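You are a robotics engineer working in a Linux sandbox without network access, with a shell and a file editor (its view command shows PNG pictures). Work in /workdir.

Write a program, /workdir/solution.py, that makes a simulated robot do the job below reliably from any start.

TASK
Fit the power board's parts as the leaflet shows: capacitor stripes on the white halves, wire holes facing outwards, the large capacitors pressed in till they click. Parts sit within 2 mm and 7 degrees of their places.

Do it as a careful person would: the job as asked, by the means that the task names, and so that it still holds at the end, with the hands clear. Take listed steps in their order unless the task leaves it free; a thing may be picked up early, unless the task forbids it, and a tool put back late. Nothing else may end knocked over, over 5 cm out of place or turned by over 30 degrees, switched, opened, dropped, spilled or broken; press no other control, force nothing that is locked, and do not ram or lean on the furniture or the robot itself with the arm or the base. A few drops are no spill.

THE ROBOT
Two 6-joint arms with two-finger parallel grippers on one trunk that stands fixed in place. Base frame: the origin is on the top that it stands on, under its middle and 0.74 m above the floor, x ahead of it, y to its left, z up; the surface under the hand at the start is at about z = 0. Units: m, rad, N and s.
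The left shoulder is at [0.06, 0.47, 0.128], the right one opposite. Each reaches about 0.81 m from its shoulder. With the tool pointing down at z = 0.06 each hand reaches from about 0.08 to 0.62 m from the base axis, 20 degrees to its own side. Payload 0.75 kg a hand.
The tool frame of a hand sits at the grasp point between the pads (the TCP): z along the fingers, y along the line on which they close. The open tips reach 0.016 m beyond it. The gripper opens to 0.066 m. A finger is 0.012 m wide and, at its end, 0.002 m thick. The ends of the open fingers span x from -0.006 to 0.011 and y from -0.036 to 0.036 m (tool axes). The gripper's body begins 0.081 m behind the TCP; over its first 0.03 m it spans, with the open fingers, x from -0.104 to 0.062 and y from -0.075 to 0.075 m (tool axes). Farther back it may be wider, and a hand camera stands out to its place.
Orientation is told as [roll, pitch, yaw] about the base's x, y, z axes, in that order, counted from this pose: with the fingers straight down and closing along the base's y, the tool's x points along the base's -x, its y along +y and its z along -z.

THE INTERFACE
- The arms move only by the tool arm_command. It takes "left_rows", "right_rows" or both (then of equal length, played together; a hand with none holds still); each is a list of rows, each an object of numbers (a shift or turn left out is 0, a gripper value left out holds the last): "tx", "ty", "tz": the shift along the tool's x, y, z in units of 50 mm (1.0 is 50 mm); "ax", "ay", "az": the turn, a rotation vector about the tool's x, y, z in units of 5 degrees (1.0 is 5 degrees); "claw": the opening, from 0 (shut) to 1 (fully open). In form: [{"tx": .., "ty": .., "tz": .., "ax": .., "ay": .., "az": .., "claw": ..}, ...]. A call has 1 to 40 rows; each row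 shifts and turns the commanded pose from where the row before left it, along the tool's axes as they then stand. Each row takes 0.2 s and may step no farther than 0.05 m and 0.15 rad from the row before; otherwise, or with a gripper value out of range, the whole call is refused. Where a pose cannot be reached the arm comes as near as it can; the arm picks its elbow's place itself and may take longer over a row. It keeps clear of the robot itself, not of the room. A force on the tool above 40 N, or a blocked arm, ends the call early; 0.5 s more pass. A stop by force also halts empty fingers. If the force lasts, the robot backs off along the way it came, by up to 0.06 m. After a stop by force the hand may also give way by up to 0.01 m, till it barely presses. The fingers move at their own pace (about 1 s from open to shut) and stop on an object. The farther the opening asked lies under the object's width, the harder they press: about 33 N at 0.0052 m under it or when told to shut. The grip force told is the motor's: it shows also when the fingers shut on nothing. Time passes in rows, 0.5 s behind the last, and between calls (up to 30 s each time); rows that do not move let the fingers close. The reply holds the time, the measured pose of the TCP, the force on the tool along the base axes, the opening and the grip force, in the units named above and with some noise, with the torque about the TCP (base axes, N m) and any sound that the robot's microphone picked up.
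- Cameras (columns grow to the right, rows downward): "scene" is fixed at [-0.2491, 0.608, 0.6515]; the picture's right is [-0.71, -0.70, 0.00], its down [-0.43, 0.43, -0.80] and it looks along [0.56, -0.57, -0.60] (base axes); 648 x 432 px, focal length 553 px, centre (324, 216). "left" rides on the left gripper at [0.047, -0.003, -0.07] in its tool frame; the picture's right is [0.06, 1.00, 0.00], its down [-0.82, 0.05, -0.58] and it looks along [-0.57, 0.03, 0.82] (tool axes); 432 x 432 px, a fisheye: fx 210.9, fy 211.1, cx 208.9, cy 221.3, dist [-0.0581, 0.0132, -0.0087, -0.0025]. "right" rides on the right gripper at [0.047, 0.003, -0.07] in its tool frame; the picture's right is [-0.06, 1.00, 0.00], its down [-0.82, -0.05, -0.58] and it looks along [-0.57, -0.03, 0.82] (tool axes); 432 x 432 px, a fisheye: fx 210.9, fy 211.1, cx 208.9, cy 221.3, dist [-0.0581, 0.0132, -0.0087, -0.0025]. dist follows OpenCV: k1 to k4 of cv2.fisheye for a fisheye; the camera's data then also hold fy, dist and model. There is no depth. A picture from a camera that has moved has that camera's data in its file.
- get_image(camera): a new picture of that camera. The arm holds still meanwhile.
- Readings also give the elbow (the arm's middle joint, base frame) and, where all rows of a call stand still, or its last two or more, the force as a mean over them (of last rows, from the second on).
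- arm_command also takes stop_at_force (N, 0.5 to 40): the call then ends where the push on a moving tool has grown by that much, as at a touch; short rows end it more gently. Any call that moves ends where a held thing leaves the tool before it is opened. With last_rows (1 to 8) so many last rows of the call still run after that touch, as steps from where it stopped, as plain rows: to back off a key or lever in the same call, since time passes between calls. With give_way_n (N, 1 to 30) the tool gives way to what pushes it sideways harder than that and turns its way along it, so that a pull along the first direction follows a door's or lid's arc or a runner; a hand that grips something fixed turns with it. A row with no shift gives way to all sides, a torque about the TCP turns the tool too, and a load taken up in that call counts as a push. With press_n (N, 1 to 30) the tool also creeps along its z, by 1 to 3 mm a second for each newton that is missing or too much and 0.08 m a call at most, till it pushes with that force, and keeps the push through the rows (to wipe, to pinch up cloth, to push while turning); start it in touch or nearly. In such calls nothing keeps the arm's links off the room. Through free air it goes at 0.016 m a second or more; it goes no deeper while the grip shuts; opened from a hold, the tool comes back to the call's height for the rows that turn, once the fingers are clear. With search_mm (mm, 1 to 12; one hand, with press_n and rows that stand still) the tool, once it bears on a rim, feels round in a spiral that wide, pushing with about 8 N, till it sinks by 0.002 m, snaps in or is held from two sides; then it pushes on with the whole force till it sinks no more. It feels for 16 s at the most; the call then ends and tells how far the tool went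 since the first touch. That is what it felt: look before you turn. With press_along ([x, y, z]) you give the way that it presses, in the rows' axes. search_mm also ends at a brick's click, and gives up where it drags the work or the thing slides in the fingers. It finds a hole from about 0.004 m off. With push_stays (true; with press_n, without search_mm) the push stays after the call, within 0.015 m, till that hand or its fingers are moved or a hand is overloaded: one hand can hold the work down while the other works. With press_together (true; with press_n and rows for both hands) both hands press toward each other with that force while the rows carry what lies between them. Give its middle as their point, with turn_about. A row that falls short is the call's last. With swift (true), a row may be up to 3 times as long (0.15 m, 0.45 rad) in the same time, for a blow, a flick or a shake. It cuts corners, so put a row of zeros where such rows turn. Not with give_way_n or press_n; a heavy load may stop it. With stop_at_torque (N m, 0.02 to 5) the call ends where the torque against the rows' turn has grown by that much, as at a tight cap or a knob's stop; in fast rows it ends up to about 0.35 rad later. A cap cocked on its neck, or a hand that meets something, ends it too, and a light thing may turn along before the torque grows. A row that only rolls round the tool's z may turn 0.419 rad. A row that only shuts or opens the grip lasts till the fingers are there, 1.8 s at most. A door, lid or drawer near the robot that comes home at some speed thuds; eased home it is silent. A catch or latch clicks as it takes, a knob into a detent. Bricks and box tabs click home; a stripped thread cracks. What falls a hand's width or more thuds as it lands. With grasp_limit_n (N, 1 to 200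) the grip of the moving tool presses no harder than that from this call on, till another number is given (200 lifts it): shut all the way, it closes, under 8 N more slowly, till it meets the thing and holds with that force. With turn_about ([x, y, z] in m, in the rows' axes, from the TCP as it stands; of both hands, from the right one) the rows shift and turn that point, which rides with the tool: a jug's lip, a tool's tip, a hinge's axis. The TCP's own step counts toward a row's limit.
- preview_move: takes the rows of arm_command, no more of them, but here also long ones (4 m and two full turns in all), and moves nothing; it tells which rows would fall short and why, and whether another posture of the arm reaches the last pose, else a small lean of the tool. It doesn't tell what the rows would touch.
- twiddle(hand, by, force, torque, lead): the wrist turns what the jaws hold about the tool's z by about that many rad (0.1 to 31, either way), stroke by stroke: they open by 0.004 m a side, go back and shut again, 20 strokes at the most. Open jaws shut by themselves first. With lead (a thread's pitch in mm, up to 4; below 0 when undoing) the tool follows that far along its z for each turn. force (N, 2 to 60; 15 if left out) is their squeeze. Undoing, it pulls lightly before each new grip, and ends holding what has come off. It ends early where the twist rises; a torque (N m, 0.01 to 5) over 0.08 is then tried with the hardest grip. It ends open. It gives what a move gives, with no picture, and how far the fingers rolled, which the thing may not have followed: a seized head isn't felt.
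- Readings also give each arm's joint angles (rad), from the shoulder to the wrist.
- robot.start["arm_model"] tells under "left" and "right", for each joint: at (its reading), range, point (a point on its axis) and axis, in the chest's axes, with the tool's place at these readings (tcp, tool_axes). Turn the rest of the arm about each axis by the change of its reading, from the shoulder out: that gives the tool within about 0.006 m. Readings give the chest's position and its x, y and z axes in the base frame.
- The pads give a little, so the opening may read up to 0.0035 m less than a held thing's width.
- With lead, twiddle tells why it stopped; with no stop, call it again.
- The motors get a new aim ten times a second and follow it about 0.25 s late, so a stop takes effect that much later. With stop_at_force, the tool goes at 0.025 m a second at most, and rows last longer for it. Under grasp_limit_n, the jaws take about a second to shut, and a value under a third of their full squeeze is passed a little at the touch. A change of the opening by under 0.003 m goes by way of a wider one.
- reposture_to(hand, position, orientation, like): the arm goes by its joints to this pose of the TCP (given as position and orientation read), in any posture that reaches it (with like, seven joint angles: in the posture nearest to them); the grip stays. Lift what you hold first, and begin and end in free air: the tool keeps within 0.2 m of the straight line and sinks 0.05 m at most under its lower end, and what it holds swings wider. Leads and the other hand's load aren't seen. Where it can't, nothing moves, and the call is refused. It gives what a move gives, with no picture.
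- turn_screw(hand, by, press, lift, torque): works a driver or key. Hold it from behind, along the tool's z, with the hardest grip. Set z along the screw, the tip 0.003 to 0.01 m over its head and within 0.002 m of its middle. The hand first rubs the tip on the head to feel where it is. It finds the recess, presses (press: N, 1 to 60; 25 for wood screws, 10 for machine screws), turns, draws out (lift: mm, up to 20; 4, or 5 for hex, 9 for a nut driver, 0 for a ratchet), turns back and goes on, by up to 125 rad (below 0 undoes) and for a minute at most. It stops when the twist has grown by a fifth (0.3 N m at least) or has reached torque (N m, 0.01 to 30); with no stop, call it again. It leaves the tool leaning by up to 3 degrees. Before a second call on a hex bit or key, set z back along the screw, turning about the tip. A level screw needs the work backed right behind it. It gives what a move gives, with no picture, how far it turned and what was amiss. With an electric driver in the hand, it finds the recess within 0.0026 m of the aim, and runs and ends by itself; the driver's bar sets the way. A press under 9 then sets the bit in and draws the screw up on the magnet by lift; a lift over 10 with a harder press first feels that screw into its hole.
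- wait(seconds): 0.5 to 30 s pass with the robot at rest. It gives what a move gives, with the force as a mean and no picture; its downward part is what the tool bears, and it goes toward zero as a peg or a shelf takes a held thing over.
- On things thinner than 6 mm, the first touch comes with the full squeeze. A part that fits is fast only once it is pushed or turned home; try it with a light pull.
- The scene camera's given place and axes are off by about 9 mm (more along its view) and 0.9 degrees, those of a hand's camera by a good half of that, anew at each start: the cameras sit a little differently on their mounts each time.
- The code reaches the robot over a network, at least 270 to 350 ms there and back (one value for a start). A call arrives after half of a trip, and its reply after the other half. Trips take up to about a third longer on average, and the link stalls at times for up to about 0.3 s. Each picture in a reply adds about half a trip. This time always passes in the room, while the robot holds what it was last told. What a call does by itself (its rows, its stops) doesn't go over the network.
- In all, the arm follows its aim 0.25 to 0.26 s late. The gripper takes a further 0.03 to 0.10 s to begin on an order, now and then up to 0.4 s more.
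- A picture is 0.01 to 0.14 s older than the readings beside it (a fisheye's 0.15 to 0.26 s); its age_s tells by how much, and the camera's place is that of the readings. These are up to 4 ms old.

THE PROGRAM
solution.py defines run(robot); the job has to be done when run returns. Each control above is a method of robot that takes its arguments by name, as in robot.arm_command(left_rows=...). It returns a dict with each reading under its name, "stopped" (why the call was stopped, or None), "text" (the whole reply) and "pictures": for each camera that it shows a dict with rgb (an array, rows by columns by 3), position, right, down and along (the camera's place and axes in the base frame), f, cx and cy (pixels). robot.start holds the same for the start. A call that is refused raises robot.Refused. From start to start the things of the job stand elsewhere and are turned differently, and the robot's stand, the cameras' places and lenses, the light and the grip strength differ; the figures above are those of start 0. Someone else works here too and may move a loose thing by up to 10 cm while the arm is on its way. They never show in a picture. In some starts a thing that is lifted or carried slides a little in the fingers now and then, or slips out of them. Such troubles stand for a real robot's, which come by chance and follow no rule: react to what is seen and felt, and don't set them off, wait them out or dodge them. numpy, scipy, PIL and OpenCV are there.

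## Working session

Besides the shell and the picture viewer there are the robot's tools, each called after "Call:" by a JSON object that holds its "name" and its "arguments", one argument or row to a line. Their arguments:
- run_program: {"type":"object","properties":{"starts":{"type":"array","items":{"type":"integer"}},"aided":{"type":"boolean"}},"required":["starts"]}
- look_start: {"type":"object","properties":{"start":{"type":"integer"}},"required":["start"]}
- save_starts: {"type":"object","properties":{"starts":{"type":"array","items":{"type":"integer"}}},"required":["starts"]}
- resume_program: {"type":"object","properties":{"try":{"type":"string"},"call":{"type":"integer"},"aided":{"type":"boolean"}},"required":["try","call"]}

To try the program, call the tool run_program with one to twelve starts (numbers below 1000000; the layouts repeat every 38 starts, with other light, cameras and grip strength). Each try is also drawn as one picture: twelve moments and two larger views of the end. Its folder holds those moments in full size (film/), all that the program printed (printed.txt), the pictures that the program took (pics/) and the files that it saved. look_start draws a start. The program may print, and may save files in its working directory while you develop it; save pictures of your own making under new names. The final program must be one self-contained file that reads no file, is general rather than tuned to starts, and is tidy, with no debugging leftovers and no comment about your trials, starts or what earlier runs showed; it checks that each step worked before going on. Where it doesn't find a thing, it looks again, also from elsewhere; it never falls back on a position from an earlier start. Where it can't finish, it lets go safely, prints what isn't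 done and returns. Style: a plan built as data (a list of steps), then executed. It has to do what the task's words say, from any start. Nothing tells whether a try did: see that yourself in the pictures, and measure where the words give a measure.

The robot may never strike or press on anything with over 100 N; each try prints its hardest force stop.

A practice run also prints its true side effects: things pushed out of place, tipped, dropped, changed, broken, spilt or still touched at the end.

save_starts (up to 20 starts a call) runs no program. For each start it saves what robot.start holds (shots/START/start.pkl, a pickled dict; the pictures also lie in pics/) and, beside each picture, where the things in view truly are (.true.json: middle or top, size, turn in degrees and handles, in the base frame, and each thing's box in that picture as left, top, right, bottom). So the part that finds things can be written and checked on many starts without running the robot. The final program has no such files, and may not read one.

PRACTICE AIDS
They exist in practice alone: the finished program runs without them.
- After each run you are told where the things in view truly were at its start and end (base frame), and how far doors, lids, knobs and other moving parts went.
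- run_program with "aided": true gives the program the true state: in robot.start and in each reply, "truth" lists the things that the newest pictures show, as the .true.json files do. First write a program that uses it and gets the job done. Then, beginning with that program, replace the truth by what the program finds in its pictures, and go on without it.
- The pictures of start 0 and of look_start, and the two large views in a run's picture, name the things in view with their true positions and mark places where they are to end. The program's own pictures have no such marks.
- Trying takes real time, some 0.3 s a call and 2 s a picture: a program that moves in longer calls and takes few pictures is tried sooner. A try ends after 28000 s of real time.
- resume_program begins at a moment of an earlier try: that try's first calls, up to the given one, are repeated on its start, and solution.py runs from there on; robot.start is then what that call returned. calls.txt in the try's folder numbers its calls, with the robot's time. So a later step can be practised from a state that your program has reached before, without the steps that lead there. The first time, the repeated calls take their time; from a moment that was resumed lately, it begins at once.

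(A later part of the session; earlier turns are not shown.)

```bash
cd /workdir; cat src/10_geometry.py src/15_solids.py src/20_view.py src/30_kinematics.py
```

```text
import itertools
import time
from dataclasses import dataclass, field
from functools import cached_property, lru_cache

import cv2
import numpy as np
from scipy.optimize import least_squares
from scipy.sparse import csr_array
from scipy.spatial import cKDTree

MM = 1e-3
DEG = np.pi / 180
UP = np.array([0.0, 0.0, 1.0])


# ---------------------------------------------------------------- geometry

def rx(a):
    c, s = np.cos(a), np.sin(a)
    return np.array([[1, 0, 0], [0, c, -s], [0, s, c]])


def ry(a):
    c, s = np.cos(a), np.sin(a)
    return np.array([[c, 0, s], [0, 1, 0], [-s, 0, c]])


def rz(a):
    c, s = np.cos(a), np.sin(a)
    return np.array([[c, -s, 0], [s, c, 0], [0, 0, 1]])


def turn(vector):
    """The rotation matrix of a rotation vector."""
    return cv2.Rodrigues(np.array(vector, float))[0]


def rotvec(R):
    """The rotation vector of a rotation matrix."""
    v = np.array([R[2, 1] - R[1, 2], R[0, 2] - R[2, 0], R[1, 0] - R[0, 1]]) / 2
    s, c = np.linalg.norm(v), (np.trace(R) - 1) / 2
    if s > 1e-6:
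        return v * (np.arctan2(s, c) / s)
    return v if c > 0 else cv2.Rodrigues(np.array(R, float))[0].ravel()


def pose(R=None, p=(0, 0, 0)):
    M = np.eye(4)
    if R is not None:
        M[:3, :3] = R
    M[:3, 3] = p
    return M


def shift(x=0.0, y=0.0, z=0.0):
    return pose(None, (x, y, z))


def inverse(M):
    return pose(M[:3, :3].T, -M[:3, :3].T @ M[:3, 3])


def from_twist(x):
    """The pose of six numbers: a rotation vector and a shift."""
    return pose(turn(x[:3]), x[3:6])


def to_twist(M):
    return np.concatenate([rotvec(M[:3, :3]), M[:3, 3]])


def moved(M, points):
    return np.asarray(points) @ M[:3, :3].T + M[:3, 3]


def unit(v):
    return v / np.maximum(np.linalg.norm(v, axis=-1, keepdims=True), 1e-12)


def blend(A, B, t):
    """The pose at the share t of the straight way from A to B."""
    R = A[:3, :3] @ turn(t * rotvec(A[:3, :3].T @ B[:3, :3]))
    return pose(R, A[:3, 3] * (1 - t) + B[:3, 3] * t)


def apart(A, B):
    """Distance and angle between two poses."""
    return np.linalg.norm(A[:3, 3] - B[:3, 3]), np.linalg.norm(rotvec(A[:3, :3].T @ B[:3, :3]))


DOWN = np.diag([-1.0, 1.0, -1.0])


def pointing(yaw=0.0, pitch=0.0, roll=0.0):
    """A tool orientation, counted from the fingers pointing straight down."""
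    return rz(yaw) @ ry(pitch) @ rx(roll) @ DOWN


# ---------------------------------------------------------------- solids

class Solids:
    """Convex bodies, each given by its corners and its faces' outward normals."""

    FAR = 0.06

    def __init__(self, corners=np.zeros((0, 16, 3)), normals=np.zeros((0, 10, 3))):
        self.corners, self.normals = corners, normals

    def __add__(self, other):
        return Solids(np.concatenate([self.corners, other.corners]), np.concatenate([self.normals, other.normals]))

    def __getitem__(self, index):
        return Solids(self.corners[index], self.normals[index])

    def at(self, M):
        return Solids(moved(M, self.corners), self.normals @ M[:3, :3].T)

    @cached_property
    def bounds(self):
        return self.corners.min(1), self.corners.max(1)

    @cached_property
    def offsets(self):
        return (self.normals @ self.corners.transpose(0, 2, 1)).max(2)

    def gap(self, other):
        """The least room between these bodies and those, never overrated; below 0 they overlap."""
        (low, high), (other_low, other_high) = self.bounds, other.bounds
        room = np.maximum(low[:, None] - other_high, other_low - high[:, None]).max(2)
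        i, j = np.nonzero(room < self.FAR)
        if not len(i):
            return self.FAR
        room = room[i, j]
        for a, m, b, n in ((self, i, other, j), (other, j, self, i)):
            beyond = (a.normals[m] @ b.corners[n].transpose(0, 2, 1)).min(2) - a.offsets[m]
            room = np.maximum(room, beyond.max(1))
        return min(room.min(), self.FAR)

    def in_cone(self, eye, along, slope):
        """Those of the bodies that may show in a cone of sight."""
        low, high = self.bounds
        way, radius = (low + high) / 2 - eye, np.linalg.norm(high - low, axis=1) / 2
        ahead = way @ along
        return self[np.linalg.norm(way - ahead[:, None] * along, axis=1) < ahead * slope + radius * np.hypot(1, slope)]

    def first_hit(self, eye, directions):
        """How far rays from the eye go till they meet a body."""
        first = np.full(len(directions), np.inf)
        for normals, offsets in zip(self.normals, self.offsets):
            slope = normals @ directions.T
            ahead = (offsets - normals @ eye)[:, None] / np.where(abs(slope) < 1e-9, 1e-9, slope)
            enter, leave = np.where(slope <= -1e-9, ahead, 0).max(0), np.where(slope > -1e-9, ahead, np.inf).min(0)
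            first = np.where(enter < leave, np.minimum(enter, first), first)
        return first


def prism(bottom, top):
    """The body between two polygons of four or eight corners (mm)."""
    bottom, top = np.array(bottom) * MM, np.array(top) * MM
    corners = np.vstack([bottom, top])
    sides = np.cross(np.roll(top, 1, 0) - bottom, np.roll(bottom, 1, 0) - top)
    ends = [np.cross(p[len(p) // 2] - p[0], p[-1] - p[1]) for p in (bottom, top)]
    normals = unit(np.vstack([sides, *ends]))
    on_faces = np.vstack([(bottom + top) / 2, bottom.mean(0), top.mean(0)])
    normals *= np.sign(((on_faces - corners.mean(0)) * normals).sum(1))[:, None]
    return Solids(np.resize(corners, (1, 16, 3)), np.resize(normals, (1, 10, 3)))


def rectangle(x, y, z):
    return [(x[0], y[0], z), (x[1], y[0], z), (x[1], y[1], z), (x[0], y[1], z)]


def box(x, y, z):
    """A box from its spans in mm."""
    return prism(rectangle(x, y, z[0]), rectangle(x, y, z[1]))


def column(radius, z):
    """An eight-sided body round a cylinder on the z axis (mm)."""
    angles = (np.arange(8) + 0.5) * np.pi / 4
    ring = np.c_[np.cos(angles), np.sin(angles), 0 * angles] * radius * 1.05
    return prism(ring + UP * z[0], ring + UP * z[1])


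def together(solids):
    return sum(solids, Solids())


# ---------------------------------------------------------------- pictures

class View:
    """A picture with its lens and its camera's pose."""

    WIDEST = 1.35
    CIRCLE = 205

    def __init__(self, data):
        self.rgb = np.asarray(data["rgb"], np.uint8)
        self.focal = np.array([data["f"], data.get("fy", data["f"])])
        self.centre = np.array([data["cx"], data["cy"]])
        self.dist = np.array(data["dist"]) if data.get("model") == "fisheye" else None
        u, _, v = np.linalg.svd(np.array([data["right"], data["down"], data["along"]]).T)
        self.told = pose(u @ v, data["position"])
        self.pose = self.told
        self.arm = None
        self.joints = None
        self.blockers, self.clear = Solids(), None

    @cached_property
    def grey(self):
        """The colour of the bare table in this picture."""
        pixels = self.rgb[::5, ::5].reshape(-1, 3) + 1.0
        plain = (np.ptp(np.log(pixels), axis=1) < 0.15) & (pixels[:, 1] > 70)
        return np.median(pixels[plain], 0) if plain.sum() > 50 else np.full(3, 140.0)

    def _bent(self, t):
        u, k = t * t, self.dist
        return t * (1 + u * (k[0] + u * (k[1] + u * (k[2] + u * k[3]))))

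    def pixels(self, points, camera=None):
        camera = self.pose if camera is None else camera
        X = (points - camera[:3, 3]) @ camera[:3, :3]
        if self.dist is None:
            return X[..., :2] / np.maximum(X[..., 2:], 1e-6) * self.focal + self.centre
        r = np.maximum(np.hypot(X[..., 0], X[..., 1]), 1e-12)
        bent = self._bent(np.minimum(np.arctan2(r, X[..., 2]), self.WIDEST))
        return X[..., :2] * (bent / r)[..., None] * self.focal + self.centre

    def rays(self, uv, camera=None):
        camera = self.pose if camera is None else camera
        m = (np.asarray(uv, float) - self.centre) / self.focal
        r = np.maximum(np.hypot(m[..., 0], m[..., 1]), 1e-12)
        if self.dist is None:
            t = np.arctan(r)
        else:
            table = np.linspace(0, self.WIDEST, 400)
            t = np.interp(r, self._bent(table), table)
        local = np.concatenate([m * (np.sin(t) / r)[..., None], np.cos(t)[..., None]], -1)
        return local @ camera[:3, :3].T

    def shows(self, uv):
        """Whether these pixels lie in the picture and inside the lens' circle."""
        inside = ((uv > 2) & (uv < np.array(self.rgb.shape[1::-1]) - 3)).all(-1)
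        return inside if self.dist is None else inside & (np.linalg.norm(uv - self.centre, axis=-1) < self.CIRCLE)

    def block(self, solids):
        """Adds things that block the sight."""
        self.blockers, self.clear = self.blockers + solids, None

    def worth(self, points):
        """How good this picture is for points on the table: best from near by and from above, and unblocked."""
        if self.clear is None:
            uv = np.stack(np.meshgrid(*(np.arange(0, n, 4) + 1.5 for n in self.rgb.shape[1::-1])), -1)
            tall = self.blockers[self.blockers.bounds[1][:, 2] > 0.035]
            free = np.isinf(tall.first_hit(self.pose[:3, 3], self.rays(uv).reshape(-1, 3))).reshape(uv.shape[:2])
            self.clear = cv2.erode((free & self.shows(uv)).astype(np.float32), np.ones((5, 5)))
        way = points - self.pose[:3, 3]
        squared = (way * way).sum(-1)
        return sample(self.clear, (self.pixels(points) - 1.5) / 4) * way[..., 2] ** 4 / squared ** 3 * (squared < 0.42 ** 2)

    def on_level(self, uv, height):
        """Where these pixels' rays meet a level plane."""
        d, eye = self.rays(uv), self.pose[:3, 3]
        return eye + d * ((height - eye[2]) / np.minimum(d[..., 2], -1e-3))[..., None]


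def sample(image, uv):
    """The image's values at an array of pixel places."""
    flat = np.asarray(uv, np.float32).reshape(-1, 2)
    n = len(flat)
    grid = np.zeros((max(1, -(-n // 1024)) * 1024, 2), np.float32)
    grid[:n] = flat
    values = cv2.remap(image, grid.reshape(-1, 1024, 2), None, cv2.INTER_LINEAR)
    return values.reshape((-1,) + image.shape[2:])[:n].reshape(uv.shape[:-1] + image.shape[2:])


# ---------------------------------------------------------------- kinematics

SIDE = {"left": 1.0, "right": -1.0}
ELBOW_OFFSET, UPPER_ARM, FOREARM, HAND = 0.05955, 0.3, 0.3, 0.19974
JOINT_LOW = np.array([-3.054, -1.815, 0.035, -3.054, -1.833, -3.054])
JOINT_HIGH = np.array([3.054, 1.222, 3.107, 3.054, 2.199, 3.054])
EASY_LOW = np.array([-1.5, -1.2, 0.42, -2.6, 0.25, -2.96])
EASY_HIGH = np.array([2.2, 1.17, 3.0, 2.6, 2.13, 2.96])

# A finger's cross sections from its tip back: z, span in x and span in y from its pad (mm).
FINGER = [(16, (0, 10), (0, 2)), (0, (-6, 12), (0.5, 7.5)), (-35, (-22, 17), (2, 20)),
          (-52, (-30, 30), (3, 25)), (-80, (-27, 27), (3, 25))]
PALM = (box((-34, 34), (-75, 75), (-112, -77)) + box((30, 62), (-15, 15), (-118, -64))
        + box((-112, -30), (-24, 24), (-142, -86)) + column(42, (-225, -110)))
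FOREARM_BODY = column(36, (-35, 310))
UPPER_ARM_BODY = box((-30, 30), (-35, 35), (0, 270)) + box((-30, 100), (-48, 48), (255, 335))
BASE_BODY = column(100, (-128, -112)) + column(68, (-112, 30)) + box((-200, -60), (-50, 50), (-128, -80))
FINGER_BODY = together(prism(rectangle(x0, y0, z0), rectangle(x1, y1, z1))
                       for (z0, x0, y0), (z1, x1, y1) in zip(FINGER, FINGER[1:]))
PAD = np.array([0.004, 0.0, 0.009])


def fingers(opening):
    one = FINGER_BODY.at(shift(y=opening / 2))
    return one + one.at(np.diag([1.0, -1, 1, 1]))


def hand(opening):
    return fingers(opening) + PALM


class Kinematics:
    """One arm's joints and tool, as its motors tell them and as they truly lie."""

    SPREAD = np.repeat([0.02, 0.003, 0.04, 0.04, 0.012, 0.005, 0.004], 3)

    def __init__(self, side, start):
        self.side, self.sign = side, -SIDE[side]
        model = start["arm_model"][side]
        chest = np.array(start["chest position"])
        self.shoulder = chest + model["point"][1]
        self.base = BASE_BODY.at(shift(*self.shoulder))
        tool = self.nominal(np.array(model["at"])[[0, 1, 3, 4, 5, 6]])
        self.told_mount = inverse(tool) @ View(start["pictures"][side]).told
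        self.set_errors(np.zeros(len(self.SPREAD)))

    def set_errors(self, x):
        """Takes the errors of the stand (6), the joints (6), the camera's mount (6) and sag (3)."""
        self.errors = x
        self.stand = shift(*self.shoulder) @ from_twist(x[:6]) @ shift(*-self.shoulder)
        self.mount = self.told_mount @ from_twist(x[12:18])

    def chain(self, q):
        """The nominal poses of the tool, the forearm and the upper arm."""
        upper = rz(self.sign * q[0]) @ ry(q[1])
        elbow = self.shoulder + upper @ [ELBOW_OFFSET, 0, UPPER_ARM]
        fore = upper @ ry(q[2])
        wrist = elbow + fore[:, 2] * FOREARM
        R = fore @ rz(self.sign * q[3]) @ ry(q[4]) @ rz(self.sign * q[5])
        return pose(R, wrist + R[:, 2] * HAND), pose(fore, elbow), pose(upper, self.shoulder)

    def nominal(self, q):
        return self.chain(q)[0]

    def nominal_joints(self, tool):
        """The joints for a nominal tool pose, or None beyond the arm's length."""
        w = tool[:3, 3] - tool[:3, 2] * HAND - self.shoulder
        upper, bend = np.hypot(ELBOW_OFFSET, UPPER_ARM), np.arctan2(ELBOW_OFFSET, UPPER_ARM)
        c = (w @ w - upper ** 2 - FOREARM ** 2) / (2 * upper * FOREARM)
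        if abs(c) > 1:
            return None
        waist, elbow = np.arctan2(w[1], w[0]), np.arccos(c)
        lift = np.arctan2(np.hypot(w[0], w[1]), w[2])
        lift -= np.arctan2(FOREARM * np.sin(elbow), upper + FOREARM * c)
        X = (rz(waist) @ ry(lift + elbow)).T @ tool[:3, :3]
        return np.array([self.sign * waist, lift - bend, elbow + bend,
                         self.sign * np.arctan2(X[1, 2], X[0, 2]),
                         np.arccos(np.clip(X[2, 2], -1, 1)),
                         self.sign * np.arctan2(X[2, 1], -X[2, 0])])

    @staticmethod
    def load(q):
        """The moments of the arm's weight on the shoulder, the elbow and the wrist, roughly."""
        fore = q[1] + q[2]
        wrist = np.sin(fore) * np.cos(q[4]) + np.cos(fore) * np.sin(q[4]) * np.cos(q[3])
        return np.array([np.sin(q[1] + 0.2) + 0.6 * np.sin(fore), np.sin(fore), wrist])

    def joint_errors(self, q):
        """How far the links lie from the motors' angles."""
        errors = self.errors[6:12].copy()
        errors[[1, 2, 4]] += self.errors[18:21] * self.load(q)
        return errors

    def tool(self, q):
        return self.stand @ self.nominal(q + self.joint_errors(q))

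    def camera(self, q):
        return self.tool(q) @ self.mount

    def joints(self, tool):
        """The motors' angles that bring the tool truly to this pose, or None."""
        q = self.nominal_joints(inverse(self.stand) @ tool)
        if q is None:
            return None
        q = q - self.joint_errors(q - self.errors[6:12])
        q[5] = (q[5] + np.pi) % (2 * np.pi) - np.pi
        return q

    def reach(self, tool):
        """Like joints, but only well within the joints' ranges and clear of straight postures."""
        q = self.joints(tool)
        return q if q is not None and np.all(q > EASY_LOW) and np.all(q < EASY_HIGH) else None

    def bodies(self, q, carried):
        """What the tool carries, with the forearm, and apart from them the upper arm."""
        tool, fore, upper = (self.stand @ M for M in self.chain(q + self.joint_errors(q)))
        return carried.at(tool) + FOREARM_BODY.at(fore), UPPER_ARM_BODY.at(upper)
```

```bash
cd /workdir; cat src/35_arm.py src/37_travel.py
```

```text
# ---------------------------------------------------------------- motion

FULL_OPENING = 0.066
ROW_SHIFT, ROW_TURN = 0.048, 0.145
STILL = {"tx": 0.0}


class Arm(Kinematics):
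    """Drives one arm. The aims lead the motors by as much as friction and weight hold them back."""

    FRICTION = np.array([0.002, 0.012, 0.008, 0.0035, 0.003, 0.003])
    SCATTER = np.array([0.0017, 0.003, 0.003, 0.0025, 0.0025, 0.0025])
    SAG = np.array([0.010, 0.0, 0.0])

    def __init__(self, side, robot):
        super().__init__(side, robot.start)
        self.robot = robot
        self.bias = np.zeros(6)
        self.read(robot.start)
        self.aim = self.at.copy()
        self.take_aim()

    def read(self, reply):
        roll, pitch, yaw = reply[self.side + "_orientation"]
        self.at = self.nominal_joints(pose(pointing(yaw, pitch, roll), reply[self.side + "_position"]))
        self.opening = reply[self.side + "_grip_width"]
        self.reply = reply

    def take_aim(self):
        """Sets the aim to where the arm is, so that later rows count from a known pose."""
        told = {key: self.reply[f"{self.side}_{key}"] for key in ("position", "orientation")}
        try:
            reply = self.robot.reposture_to(hand=self.side, like=self.reply[self.side + "_joint angles"], **told)
        except self.robot.Refused:
            return
        self.aim = self.at.copy()
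        self.read(reply)

    def here(self):
        return self.tool(self.at)

    def look(self):
        view = View(self.robot.get_image(camera=self.side)["pictures"][self.side])
        self.at = self.nominal_joints(view.told @ inverse(self.told_mount))
        view.arm, view.joints, view.opening = self, self.at, self.opening
        view.pose = self.camera(self.at)
        return view

    def rows(self, aims):
        """The rows that take the aim through these joint angles."""
        rows, before = [], self.nominal(self.aim)
        for q in aims:
            goal = self.nominal(q)
            distance, angle = apart(before, goal)
            count = int(max(distance / ROW_SHIFT, angle / ROW_TURN)) + 1
            for after in [blend(before, goal, (i + 1) / count) for i in range(count)]:
                step = to_twist(inverse(before) @ after) / np.repeat([5 * DEG, 0.05], 3)
                rows.append(dict(zip(("ax", "ay", "az", "tx", "ty", "tz"), step.tolist())))
                before = after
            self.aim = q
        return rows

    def send(self, rows, **options):
        for i in range(0, len(rows), 40):
            self.read(self.robot.arm_command(**{self.side + "_rows": rows[i:i + 40]}, **options))
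            reply = self.reply
            if reply["stopped"] or "press_n" in options:
                self.take_aim()
                break
        return reply

    def follow(self, path, opening=None, rest=0, free=True, **options):
        """Moves the motors along a path of joint angles. A joint that is not to move keeps its aim."""
        aims, aim, before, asked = [], self.aim, self.at, np.zeros(6, bool)
        for q in path:
            moving = abs(q - before) > 0.0005
            lead = self.bias + self.FRICTION * np.sign(q - before)
            lead[[1, 2, 4]] -= self.SAG * self.load(q)
            aim, before = np.where(moving, q + lead, aim), np.where(moving, q, before)
            aims.append(aim)
            asked |= moving
        rows = self.rows(aims) + [STILL] * rest
        if opening is not None:
            rows[0]["claw"] = min(opening / FULL_OPENING, 1.0)
        reply = self.send(rows, **options)
        if free and not reply["stopped"]:
            self.bias = np.clip(self.bias + 0.5 * asked * (before - self.at), -0.025, 0.025)
        return reply

    def grip(self, opening, **options):
        return self.send([{"claw": min(opening / FULL_OPENING, 1.0)}], **options)

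    def correction(self, goal, tip, tolerance, loose=()):
        """The miss of a frame that rides on the tool, in tolerances, and the joint steps that mend it best.

        Every joint that moves adds scatter, so as few move as need be. Loose joints are left to a later move.
        """
        def miss(q):
            now = self.tool(q) @ tip
            return np.r_[rotvec(goal[:3, :3] @ now[:3, :3].T), goal[:3, 3] - now[:3, 3]] / tolerance

        error = miss(self.at)
        J = np.stack([(error - miss(self.at + d)) / 1e-5 for d in np.eye(6) * 1e-5], 1)
        options = []
        for chosen in itertools.product((False, True), repeat=6):
            used = np.array(chosen)
            if used[list(loose)].all():
                step = np.zeros(6)
                step[used] = np.linalg.lstsq(J[:, used], error, rcond=None)[0]
                left = np.linalg.norm(error - J @ step)
                step[list(loose)], used[list(loose)] = 0, False
                options.append((np.hypot(left, np.linalg.norm((J * self.SCATTER)[:, used])), step))
        return options[0][0], min(options[1:], key=lambda option: option[0])[1]

    def settle(self, goal, tolerance, tip=np.eye(4), loose=(), tries=5):
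        """Brings the tool, or a frame that rides on it, to a pose near by. Tells whether it got there."""
        for _ in range(tries):
            miss, step = self.correction(goal, tip, tolerance, loose)
            if miss < 1:
                return True
            self.follow([self.at + step], rest=1)
        return self.correction(goal, tip, tolerance, loose)[0] < 1

    def joint_line(self, start, goal, pace=0.88):
        """Joint angles from start to goal, a row apart."""
        tools = [self.nominal(start + (goal - start) * t) for t in np.linspace(0, 1, 9)]
        steps = np.array([apart(a, b) for a, b in zip(tools, tools[1:])]) / [ROW_SHIFT, ROW_TURN]
        count = int(8 * steps.max() / pace) + 1
        return [start + (goal - start) * (i + 1) / count for i in range(count)]

    def straight_line(self, start, goal, step=0.02):
        """Joint angles that carry the tool straight from one pose to another."""
        distance, angle = apart(start, goal)
        count = int(max(distance / step, angle / 0.12)) + 1
        return [self.joints(blend(start, goal, (i + 1) / count)) for i in range(count)]


def within(degrees, sideways, height):
    """A tolerance for Arm.settle, from degrees and millimetres."""
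    return np.array([degrees * DEG] * 3 + [sideways * MM] * 2 + [height * MM])


# ---------------------------------------------------------------- ways through the room

TABLE = box((-1500, 1500), (-1500, 1500), (-300, 0))
POST = column(52, (0, 85)) + prism(rectangle((-30, 30), (-30, 30), 60), rectangle((-190, -110), (-40, 40), 560))
ROOMY = 0.02


def clearance(arm, q, carried, obstacles):
    """The room that an arm in this posture has to the obstacles and to itself."""
    front, upper = arm.bodies(q, carried)
    return min(front.gap(obstacles), front[:-1].gap(upper + arm.base))


def is_clear(arm, stops, carried, obstacles):
    """Whether the way through these postures keeps its distance, which may shrink towards its ends."""
    way = [stops[0]] + [q for a, b in zip(stops, stops[1:]) for q in arm.joint_line(a, b, 0.4)]
    first, last = (clearance(arm, q, carried, obstacles) - MM for q in (way[0], way[-1]))
    order = np.random.default_rng(0).permutation(len(way))
    return all(clearance(arm, way[i], carried, obstacles)
               > min(ROOMY, first + 0.003 * i, last + 0.003 * (len(way) - 1 - i)) for i in order)


def ways_out(arm, q):
    """Postures that lie above or behind a posture."""
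    tool = arm.tool(q)
    poses = [shift(z=up) @ tool for up in (0.04, 0.09, 0.16)] + [tool @ shift(z=-back) for back in (0.05, 0.12)]
    raised = [q - [0, lift, 0, 0, 0, 0] for lift in (0.15, 0.35) if q[1] - lift > EASY_LOW[1]]
    return [p for p in map(arm.reach, poses) if p is not None] + raised


def find_way(arm, goal, carried, obstacles):
    """A clear way from the arm's posture to another, as postures a row apart, or None."""
    def length(stops):
        return sum(np.linalg.norm((b - a) * [2, 2, 1.5, 0.8, 1, 0.8]) + 0.03 for a, b in zip(stops, stops[1:]))

    outs = [[]] + [[q] for q in ways_out(arm, arm.at)]
    ins = [[]] + [[q] for q in ways_out(arm, goal)]
    options = sorted(([arm.at, *a, *b, goal] for a in outs for b in ins), key=length)
    rng = np.random.default_rng(0)
    detours = []
    for stops in options * 4:
        middle = (arm.at + goal) / 2 + rng.normal(size=6) * [0.3, 0.25, 0.25, 0.3, 0.3, 0.8] - [0, 0.3, 0, 0, 0, 0]
        half = len(stops) // 2
        detours.append([*stops[:half], np.clip(middle, EASY_LOW, EASY_HIGH), *stops[half:]])
    for stops in options + sorted(detours, key=length):
        if is_clear(arm, stops, carried, obstacles):
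            return [q for a, b in zip(stops, stops[1:]) for q in arm.joint_line(a, b)]
    return None
```

```bash
cd /workdir; cat src/40_board.py src/45_models.py src/46_kinds.py
```

```text
# ---------------------------------------------------------------- the board

BOARD_TOP = 0.022

# Each part's pins, in mm from its middle, in its own axes.
PINS = {
    "film capacitor": [(-11.1, 0), (11.1, 0)],
    "buzzer": [(-3.8, 0), (3.8, 0)],
    "screw terminal": [(-7.62, 0), (0, 0), (7.62, 0)],
    "choke": [(-5, 0), (5, 0)],
    "small capacitor": [(-3.75, 0), (3.75, 0)],
    "power relay": [(-3.78, 11), (3.78, 11), (0, -11)],
    "transformer": [(-12.5, -10), (-12.5, 10), (12.5, -5), (12.5, 5)],
    "heat sink": [(-13.4, 0), (-5.45, -4), (0, -4), (5.45, -4), (13.4, 0)],
    "large capacitor": [(-5, 0), (5, 0)],
}

# The leaflet, in its order: part, place on the board (mm) and turn (degrees). A capacitor's
# stripe is on its +x, a terminal's wire holes on its -y, a relay's bar on its +y.
LEAFLET = [
    ("film capacitor", -72, -14, 0),
    ("buzzer", 82, 0, 0),
    ("screw terminal", -80, -52, 0),
    ("screw terminal", -38, -52, 0),
    ("choke", -26, -4, 0),
    ("small capacitor", 12, 0, 90),
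    ("small capacitor", 48, 0, -90),
    ("power relay", 2, -42, 0),
    ("power relay", 38, -42, 0),
    ("power relay", 74, -42, 0),
    ("transformer", -70, 32, 0),
    ("heat sink", 72, 42, 0),
    ("large capacitor", -16, 40, 0),
    ("large capacitor", 26, 40, 0),
]


def pin_points(name):
    return np.array([(x, y, 0) for x, y in PINS[name]]) * MM


def place_pose(x, y, degrees):
    return pose(rz(degrees * DEG), (x * MM, y * MM, 0))


HOLES = np.vstack([moved(place_pose(*place), pin_points(name)) for name, *place in LEAFLET])


def board_guesses(view):
    """Poses of green patches on the table that have about the board's size, the likeliest first."""
    step = 0.003
    xs, ys = np.arange(-0.05, 0.7, step), np.arange(-0.5, 0.5, step)
    grid = np.stack(np.broadcast_arrays(xs, ys[:, None], BOARD_TOP), -1)
    red, green, blue = np.moveaxis(sample(view.rgb.astype(np.float32), view.pixels(grid)), -1, 0)
    mask = ((green > 1.2 * red + 5) & (green > 1.1 * blue + 5)).astype(np.uint8)
    mask = cv2.morphologyEx(cv2.morphologyEx(mask, cv2.MORPH_CLOSE, np.ones((3, 3))), cv2.MORPH_OPEN, np.ones((3, 3)))
    guesses = []
    for outline in cv2.findContours(mask, cv2.RETR_EXTERNAL, cv2.CHAIN_APPROX_SIMPLE)[0]:
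        (x, y), (length, width), angle = cv2.minAreaRect(outline)
        if length < width:
            length, width, angle = width, length, angle + 90
        misfit = np.hypot(length * step - 0.2, width * step - 0.13)
        if misfit < 0.07:
            middle = (xs[0] + x * step, ys[0] + y * step, BOARD_TOP)
            guesses += [(misfit, pose(rz((angle % 180 - half) * DEG), middle)) for half in (180, 0)]
    return [M for _, M in sorted(guesses, key=lambda guess: guess[0])]


def hole_candidates(view, camera, scale, reach):
    """Points of the board's plane that look like the holes' golden rings, for a camera's pose in the board's frame."""
    xs, ys = (np.arange(-r, r, 1 / scale) for r in reach)
    plane = np.stack([*np.meshgrid(xs, ys), np.zeros((len(ys), len(xs)))], -1) * MM
    flat = sample(view.rgb.astype(np.float32), view.pixels(plane, camera))
    flat /= view.grey.astype(np.float32)
    g = np.arange(-5 * scale, 5 * scale + 1) / scale
    r = np.hypot(*np.meshgrid(g, g))
    core, ring, around = (np.exp(-((r - radius) / 0.75) ** 2) for radius in (0, 1.7, 3.4))
    core, ring, around = (kernel / kernel.sum() for kernel in (core, ring, around))
    gold = cv2.filter2D(flat @ np.float32([2, 1, -3]), -1, ring - around)
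    score = gold + cv2.filter2D(flat[..., 0], -1, ring - core)
    peak = (score == cv2.dilate(score, np.ones((4 * scale + 1,) * 2))) & (gold > 0.08)
    i, j = np.nonzero(peak[1:-1, 1:-1])
    best = np.argsort(-score[i + 1, j + 1])[:80]
    i, j = i[best] + 1, j[best] + 1

    def between(before, after):
        return (before - after) / np.minimum(before - 2 * score[i, j] + after, -1e-9) / 2 / scale

    x = xs[j] + between(score[i, j - 1], score[i, j + 1])
    y = ys[i] + between(score[i - 1, j], score[i + 1, j])
    return np.c_[x, y, 0 * x] * MM


def fit_camera(view, camera, points, uv):
    """The camera's pose that shows these points at these pixels, and the fit's information."""
    for _ in range(6):
        now = view.pixels(points, camera)
        J = np.stack([(view.pixels(points, camera @ from_twist(d)) - now).ravel() / 1e-6
                      for d in np.eye(6) * 1e-6], 1)
        miss = np.linalg.norm(uv - now, axis=1)
        weight = np.repeat(1 / (1 + (miss / max(0.25, 2 * np.median(miss))) ** 2), 2)
        information = J.T @ (J * weight[:, None]) + np.eye(6)
        camera = camera @ from_twist(np.linalg.solve(information, J.T @ (weight * (uv - now).ravel())))
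    return camera, information / 0.15 ** 2


def match_holes(view, camera, found, guess, tolerances):
    """Pairs holes with candidates ever more tightly. Gives the camera, information and count."""
    uv, information, count = view.pixels(found, camera), None, 0
    for tolerance in tolerances:
        distance, index = cKDTree(found).query(guess)
        paired = distance < tolerance * MM
        count = paired.sum()
        if count < 7:
            return camera, None, 0
        camera, information = fit_camera(view, camera, HOLES[paired], uv[index[paired]])
        d = view.rays(uv, camera)
        found, guess = camera[:3, 3] - d * (camera[2, 3] / d[:, 2:]), HOLES
    return camera, information, count


def register_board(view, camera, doubt):
    """The camera's pose in the board's frame, from a guess that is off by up to doubt (m)."""
    if doubt > 0.002:
        found = hole_candidates(view, camera, 2, np.array([100, 65]) + doubt / MM)
        if len(found) < 7:
            return camera, None, 0
        tree, options = cKDTree(found), []
        wide = doubt > 0.015
        for angle in np.arange(-12, 13, 2) * DEG if wide else (-2 * DEG, 0, 2 * DEG):
            for size in (0.88, 0.92, 0.96, 1, 1.04, 1.08, 1.13) if wide else (0.96, 1, 1.04):
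                pattern = size * HOLES @ rz(angle).T
                moves = (found[:, None] - pattern).reshape(-1, 3)
                moves = moves[np.linalg.norm(moves, axis=1) < doubt]
                if len(moves):
                    votes = cKDTree(moves).query_ball_point(moves, 0.0025, return_length=True)
                    guess = pattern + moves[votes.argmax()]
                    options.append((np.exp(-(tree.query(guess)[0] / 0.0025) ** 2).sum(), guess))
        options.sort(key=lambda option: -option[0])
        tried = [match_holes(view, camera, found, guess, (3.5, 3, 2.5, 2, 1.2, 0.8))
                 for _, guess in options[:6]]
        camera, information, count = max(tried, key=lambda t: t[2], default=(camera, None, 0))
        if not count:
            return camera, None, 0
    found = hole_candidates(view, camera, 3, (95, 60))
    return match_holes(view, camera, found, HOLES, (2, 1, 0.7))


class Calibration:
    """Finds the board's pose and both arms' errors from the hand cameras' views of the board."""

    UNSTEADY = np.diag(np.repeat([0.001, 0.0002], 3) ** 2)

    def __init__(self, arms, board):
        self.arms, self.board, self.sightings = arms, board, []

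    def add(self, view, doubt, least=17):
        camera, information, count = register_board(view, inverse(self.board) @ view.pose, doubt)
        if count < least:
            return False
        root = np.linalg.cholesky(np.linalg.inv(np.linalg.inv(information) + self.UNSTEADY)).T
        self.sightings.append((view.arm, view.joints, inverse(camera), root))
        self.solve()
        return True

    def solve(self):
        def misses(x):
            self._set(x)
            back = inverse(self.board)
            seen = [root @ to_twist(from_board @ back @ arm.camera(q))
                    for arm, q, from_board, root in self.sightings]
            return np.concatenate(seen + [arm.errors / arm.SPREAD for arm in self.arms])

        yaw = rotvec(self.board[:3, :3])[2]
        x = np.concatenate([[*self.board[:2, 3], yaw]] + [arm.errors for arm in self.arms])
        self.fit = least_squares(misses, x, loss="soft_l1", f_scale=2.5, x_scale=0.01, max_nfev=12, ftol=1e-4)
        self._set(self.fit.x)

    def _set(self, x):
        self.board = pose(rz(x[2]), (x[0], x[1], BOARD_TOP))
        for arm, errors in zip(self.arms, np.split(x[3:], len(self.arms))):
            arm.set_errors(errors.copy())



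# ---------------------------------------------------------------- what the parts look like

PIN_LENGTH = 6.0
AXES = np.eye(3)
ROUND = np.array([rz(a) for a in np.arange(24) * 15 * DEG])
CUBE = np.array([R for R in (AXES[list(order)] * signs for order in itertools.permutations(range(3))
                             for signs in itertools.product((1, -1), repeat=3)) if np.linalg.det(R) > 0])
FOLD, CONTOUR, MARK, PIN = range(4)

# Each colour beside the table's grey: mean and scatter of log brightness, log red/green and
# log blue/green, and how much it tells when it is found.
COLOURS = {
    "yellow": ((0.0, 0.14, -0.8), (0.6, 0.12, 0.35), 1.0),
    "sky": ((-0.25, -0.42, 0.22), (0.55, 0.22, 0.12), 1.0),
    "blue": ((-0.45, -0.35, 0.42), (0.55, 0.24, 0.2), 1.0),
    "purple": ((-0.45, 0.38, 0.68), (0.55, 0.25, 0.35), 1.0),
    "copper": ((-0.9, 0.58, -0.55), (0.65, 0.28, 0.33), 1.0),
    "black": ((-1.6, 0.04, 0.0), (0.72, 0.2, 0.14), 0.7),
    "cream": ((0.3, 0.035, -0.075), (0.6, 0.07, 0.06), 0.3),
    "label": ((0.4, 0.02, -0.01), (0.35, 0.1, 0.1), 0.3),
    "pale": ((0.1, 0.02, -0.02), (0.45, 0.12, 0.12), 0.4),
    "silver": ((-0.1, 0.0, 0.0), (0.5, 0.1, 0.1), 0.4),
    "bright": ((0.55, 0.03, -0.06), (0.26, 0.08, 0.08), 0.0),
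    "pink": ((0.15, 0.23, 0.0), (0.5, 0.075, 0.07), 0.0),
    "steel blue": ((0.05, -0.14, 0.12), (0.5, 0.055, 0.06), 0.0),
    "socket": ((-0.4, -0.03, 0.02), (1.1, 0.17, 0.11), 1.0),
}


def spread_over(low, high, spacing):
    """The middles of about equal pieces of a span."""
    count = max(1, round((high - low) / spacing))
    return low + (np.arange(count) + 0.5) * (high - low) / count


class Model:
    """A thing's edges and coloured surfaces, put together in mm from boxes, drums, marks and pins."""

    def __init__(self, spacing=3.0):
        self.spacing = spacing
        self.boxes, self.drums, self.lines, self.spots = [], [], [], []

    def line(self, points, directions, lengths, normals, sort):
        """Adds edge points between faces with these two normals."""
        rows = np.zeros((len(points), 14))
        rows[:, :3], rows[:, 3:6], rows[:, 6:9], rows[:, 9:12] = points, directions, *normals
        rows[:, 12], rows[:, 13] = lengths, sort
        self.lines.append(rows)

    def edge(self, start, end, normals, sort=MARK):
        start, end = np.array(start, float), np.array(end, float)
        length = np.linalg.norm(end - start)
        shares = spread_over(0, length, self.spacing / (1 + (sort == PIN))) / length
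        self.line(start + shares[:, None] * (end - start), unit(end - start), length / len(shares), normals, sort)

    def circle(self, radius, z, facing, x=0.0, rim=False):
        angles = spread_over(0, 2 * np.pi, min(self.spacing / radius, 0.8))
        out = np.c_[np.cos(angles), np.sin(angles), 0 * angles]
        normals = facing * UP, out if rim else facing * UP
        self.line(out * radius + (x, 0, z), np.cross(UP, out), 2 * np.pi * radius / len(out), normals, FOLD if rim else MARK)

    def surface(self, points, normals, area, colour):
        self.spots += [[*p, *n, area / len(points), colour] for p, n in zip(*np.broadcast_arrays(points, normals))]

    def paint(self, covered, colour):
        for spot in self.spots:
            if covered(np.array(spot[:3]), np.array(spot[3:6])):
                spot[7] = colour

    def box(self, x, y, z, colour):
        spans = np.array([x, y, z], float)
        self.boxes.append(spans)
        for a, b, c in ((0, 1, 2), (1, 2, 0), (2, 0, 1)):
            for i, j in itertools.product((0, 1), repeat=2):
                corner = AXES[a] * spans[a, i] + AXES[b] * spans[b, j]
                self.edge(*(corner + AXES[c] * end for end in spans[c]), (AXES[a] * (2 * i - 1), AXES[b] * (2 * j - 1)), FOLD)
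            grid = [AXES[b] * u + AXES[c] * v for u in spread_over(*spans[b], self.spacing)
                    for v in spread_over(*spans[c], self.spacing)]
            for i in (0, 1):
                area = np.ptp(spans[b]) * np.ptp(spans[c])
                self.surface(np.array(grid) + AXES[a] * spans[a, i], AXES[a] * (2 * i - 1), area, colour)
        return self

    def drum(self, radius, z, colour):
        self.drums.append((radius, *z))
        out = ROUND[:, :, 0]
        for height in spread_over(*z, self.spacing):
            self.surface(out * radius + UP * height, out, 2 * np.pi * radius * np.ptp(z) / len(spread_over(*z, self.spacing)), colour)
        for height, facing in zip(z, (-1, 1)):
            self.circle(radius, height, facing, rim=True)
            self.surface(UP[None] * height, UP * facing, np.pi * 1.5 ** 2, colour)
            for r in spread_over(1.5, radius, self.spacing):
                self.surface(out[::1 if r > 5 else 3] * r + UP * height, UP * facing, 2 * np.pi * r * self.spacing, colour)
        return self

    def patch(self, x, y, z, facing, colour):
        """A rectangular mark on a face: one of the three spans is a single number."""
        spans = np.array([np.broadcast_to(span, 2) for span in (x, y, z)], float)
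        a = np.argmin(np.ptp(spans, axis=1))
        b, c, normal = (a + 1) % 3, (a + 2) % 3, AXES[a] * facing
        corners = [AXES[a] * spans[a, 0] + AXES[b] * spans[b, i] + AXES[c] * spans[c, j]
                   for i, j in ((0, 0), (1, 0), (1, 1), (0, 1))]
        for start, end in zip(corners, corners[1:] + corners[:1]):
            self.edge(start, end, (normal, normal))
        self.paint(lambda p, n: n @ normal > 0.9 and np.all((p > spans[:, 0] - 0.6) & (p < spans[:, 1] + 0.6)), None)
        grid = [AXES[a] * spans[a, 0] + AXES[b] * u + AXES[c] * v
                for u in spread_over(*spans[b], self.spacing) for v in spread_over(*spans[c], self.spacing)]
        self.surface(np.array(grid), normal, np.ptp(spans[b]) * np.ptp(spans[c]), colour)
        return self

    def dot(self, radius, z, colour, x=0.0):
        """A round mark on a top face."""
        self.circle(radius, z, 1, x)
        self.paint(lambda p, n: n[2] > 0.9 and np.linalg.norm(p - (x, 0, z)) < radius + 0.4, colour)
        return self

    def stripe(self, radii, z, degrees, colour):
        """A stripe up a drum's +x side and over its shoulder."""
        for out in (rz(sign * degrees * DEG)[:, 0] for sign in (-1, 1)):
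            self.edge(*(out * radii[1] + UP * height for height in z), (out, out))
            self.edge(*(out * radius + UP * z[1] for radius in radii), (UP, UP))
        self.paint(lambda p, n: p[2] > z[0] and p[0] > np.cos(degrees * DEG) * np.hypot(p[0], p[1]), colour)
        return self

    def pins(self, places):
        for x, y in places:
            self.edge((x, y, -0.5), (x, y, 0.5 - PIN_LENGTH), (0 * UP, 0 * UP), PIN)
        return self

    @cached_property
    def edges(self):
        """Points, directions, the two faces' normals, lengths and sorts, without buried points."""
        rows = np.vstack(self.lines)
        rows = rows[~self.covered(rows[:, :3] + 0.6 * (rows[:, 6:9] + rows[:, 9:12]), 0 * UP)].astype(np.float32)
        return rows[:, :3], rows[:, 3:6], rows[:, 6:9], rows[:, 9:12], rows[:, 12], rows[:, 13].astype(int)

    @cached_property
    def faces(self):
        """The surfaces' points, normals, areas and colour numbers, without buried points."""
        rows = np.array([spot[:7] + [list(COLOURS).index(spot[7])] for spot in self.spots if spot[7]], np.float32)
        rows = rows[~self.covered(rows[:, :3] + 0.6 * rows[:, 3:6], 0 * UP)]
        return rows[:, :3], rows[:, 3:6], rows[:, 6], rows[:, 7].astype(int)

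    def covered(self, points, ways):
        """Whether the ways that start at these points pass through the thing."""
        ways = np.where(abs(ways) < 1e-6, np.float32(1e-6), ways)
        hit = False
        for spans in self.boxes:
            near, far = ((spans[:, i].astype(np.float32) + inset - points) / ways for i, inset in ((0, 0.3), (1, -0.3)))
            low, high = np.minimum(near, far), np.maximum(near, far)
            enter = np.maximum(np.maximum(low[..., 0], low[..., 1]), np.maximum(low[..., 2], 0))
            hit = hit | (enter < np.minimum(np.minimum(high[..., 0], high[..., 1]), np.minimum(high[..., 2], 1)))
        (x, y, z), (u, v, w) = np.moveaxis(points, -1, 0), np.moveaxis(ways, -1, 0)
        for radius, bottom, top in self.drums:
            speed = u * u + v * v
            nearest = -(x * u + y * v) / speed
            half = np.sqrt(np.maximum(nearest ** 2 - (x * x + y * y - (radius - 0.3) ** 2) / speed, 0))
            near, far = (bottom + 0.3 - z) / w, (top - 0.3 - z) / w
            enter = np.maximum(np.maximum(nearest - half, np.minimum(near, far)), 0)
            hit = hit | (enter < np.minimum(np.minimum(nearest + half, np.maximum(near, far)), 1))
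        return hit

    def outline(self, eyes):
        """The edges as seen from these eyes (mm): points, directions, lengths, sorts, and which are in sight."""
        points, directions, first, second, lengths, sorts = self.edges
        grazing = np.linalg.norm(eyes, axis=1)[:, None] * np.where(sorts == MARK, 0.22, 0.06)
        first, second = (eyes @ n.T > (points * n).sum(1) + grazing for n in (first, second))
        points, directions, lengths = [np.broadcast_to(points, (len(eyes), *points.shape))], [directions], [lengths]
        facing, sorts = [first | second | (sorts == PIN)], [sorts + (first != second)]
        for radius, bottom, top in self.drums:
            heights = spread_over(bottom, top, self.spacing)
            half = np.arccos(np.minimum(radius / np.maximum(np.hypot(eyes[:, 0], eyes[:, 1]), 1e-6), 1))
            angles = np.repeat(np.arctan2(eyes[:, 1], eyes[:, 0])[:, None] + half[:, None] * [-1, 1], len(heights), 1)
            ring = np.broadcast_arrays(radius * np.cos(angles), radius * np.sin(angles), np.tile(heights, 2))
            points.append(np.stack(ring, -1).astype(np.float32))
            directions.append(np.tile(UP, (2 * len(heights), 1)))
            lengths.append(np.full(2 * len(heights), (top - bottom) / len(heights)))
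            facing.append(np.broadcast_to(half[:, None] > 0, angles.shape))
            sorts.append(np.full(angles.shape, CONTOUR))
        points = np.concatenate(points, 1)
        seen = np.concatenate(facing, 1) & ~self.covered(points, eyes[:, None] - points)
        return points, np.concatenate(directions), np.concatenate(lengths), np.concatenate(sorts, 1), seen


def capacitor(radius, height, colour):
    model = Model().drum(radius, (0, height), colour).stripe((0.72 * radius, radius), (3.5, height), 29, "pale")
    return model.dot(0.72 * radius, height, "silver")


def terminal():
    model = Model(2.5).box((-11.4, 11.4), (-5.8, 5.8), (0, 16.8), "sky")
    for x in (-7.62, 0, 7.62):
        model.dot(2.5, 16.8, None, x).patch((x - 2.1, x + 2.1), -5.8, (3.3, 9.7), -1, "socket")
    return model


def heat_sink():
    model = Model(4).box((-17, 17), (-1.6, 1.6), (0, 37.6), "black").box((-8, 8), (-6.3, -1.6), (2.4, 22.4), "black")
    for x in (-16.8, -10.2, 10.2, 16.8):
        model.box((x - 0.6, x + 0.6), (-6.3, 6.3), (0, 37.6), "black")
    return model.patch((-2.2, 2.2), -6.3, (14.3, 18.7), -1, "silver")


def transformer():
    model = Model(4).box((-20.1, 20.1), (-17.1, 17.1), (0, 21.8), "blue").box((-13.4, 13.4), (-15, 15), (21.8, 27.9), "blue")
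    return model.patch((-10.9, 10.9), (-12.4, 12.4), 27.9, 1, "label").patch((-19.3, -15), (-13.4, 13.4), 21.8, 1, "yellow")


MODELS = {
    "film capacitor": Model().box((-13, 13), (-5.3, 5.3), (0, 18.9), "yellow"),
    "buzzer": Model(2.5).drum(8.8, (0, 13.7), "black").dot(1.5, 13.7, "silver"),
    "screw terminal": terminal(),
    "choke": Model().drum(9.9, (0, 3), "black").drum(9.2, (3, 19), "copper").drum(9.9, (19, 21.9), "black"),
    "small capacitor": capacitor(7.9, 24.7, "purple"),
    "power relay": Model().box((-6.4, 6.4), (-14.5, 14.5), (0, 24.8), "cream").patch((-5.1, 5.1), (9, 12.6), 24.8, 1, "black"),
    "transformer": transformer(),
    "heat sink": heat_sink(),
    "large capacitor": capacitor(12.3, 39.7, "black"),
}


class Kind:
    """One sort of part. Its frame lies in the middle of its underside, with the pins along -z."""

    def __init__(self, name):
        self.name, self.pins = name, pin_points(name)
        self.model = MODELS[name].pins(PINS[name])
        self.round = not self.model.boxes
        corners = np.array([[(-r, r), (-r, r), z] for r, *z in self.model.drums] + self.model.boxes)
        low, high = corners[..., 0].min(0), corners[..., 1].max(0)
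        self.size, self.middle = (high - low) * MM, (high + low) / 2 * MM
        self.radius = np.linalg.norm(self.size) / 2
        self.shoulder = self.size[2] if self.round else self.model.boxes[0][2, 1] * MM
        spans = [(self.pins[:, i].min() / MM - 0.7, self.pins[:, i].max() / MM + 0.7) for i in (0, 1)]
        self.body = column(high[0], (0, high[2])) if self.round else box(*zip(low, high))
        self.solids = self.body + box(*spans, (-PIN_LENGTH, 0))

    def lowest(self, R):
        """How far the part reaches below its middle in each of these turns."""
        up = R[:, 2]
        reach = abs(up) @ self.size / 2
        if self.round:
            reach = np.hypot(up[:, 0], up[:, 1]) * self.size[0] / 2 + abs(up[:, 2]) * self.size[2] / 2
        return np.maximum(reach, (up @ (self.middle + UP * PIN_LENGTH * MM - self.pins).T).max(1))


KINDS = {name: Kind(name) for name in MODELS}


class Part:
    """A part with its pose: in the room, or in the tool frame of the arm that holds it."""

    def __init__(self, kind, pose):
        self.kind, self.pose, self.holder, self.place, self.odds = kind, pose, None, None, {}

    @property
    def loose(self):
        return self.holder is None and self.place is None

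    @property
    def certainty(self):
        return self.odds[self.kind.name]

    @property
    def centre(self):
        return moved(self.pose, self.kind.middle)

    def solids(self):
        return self.kind.solids.at(self.pose)
```

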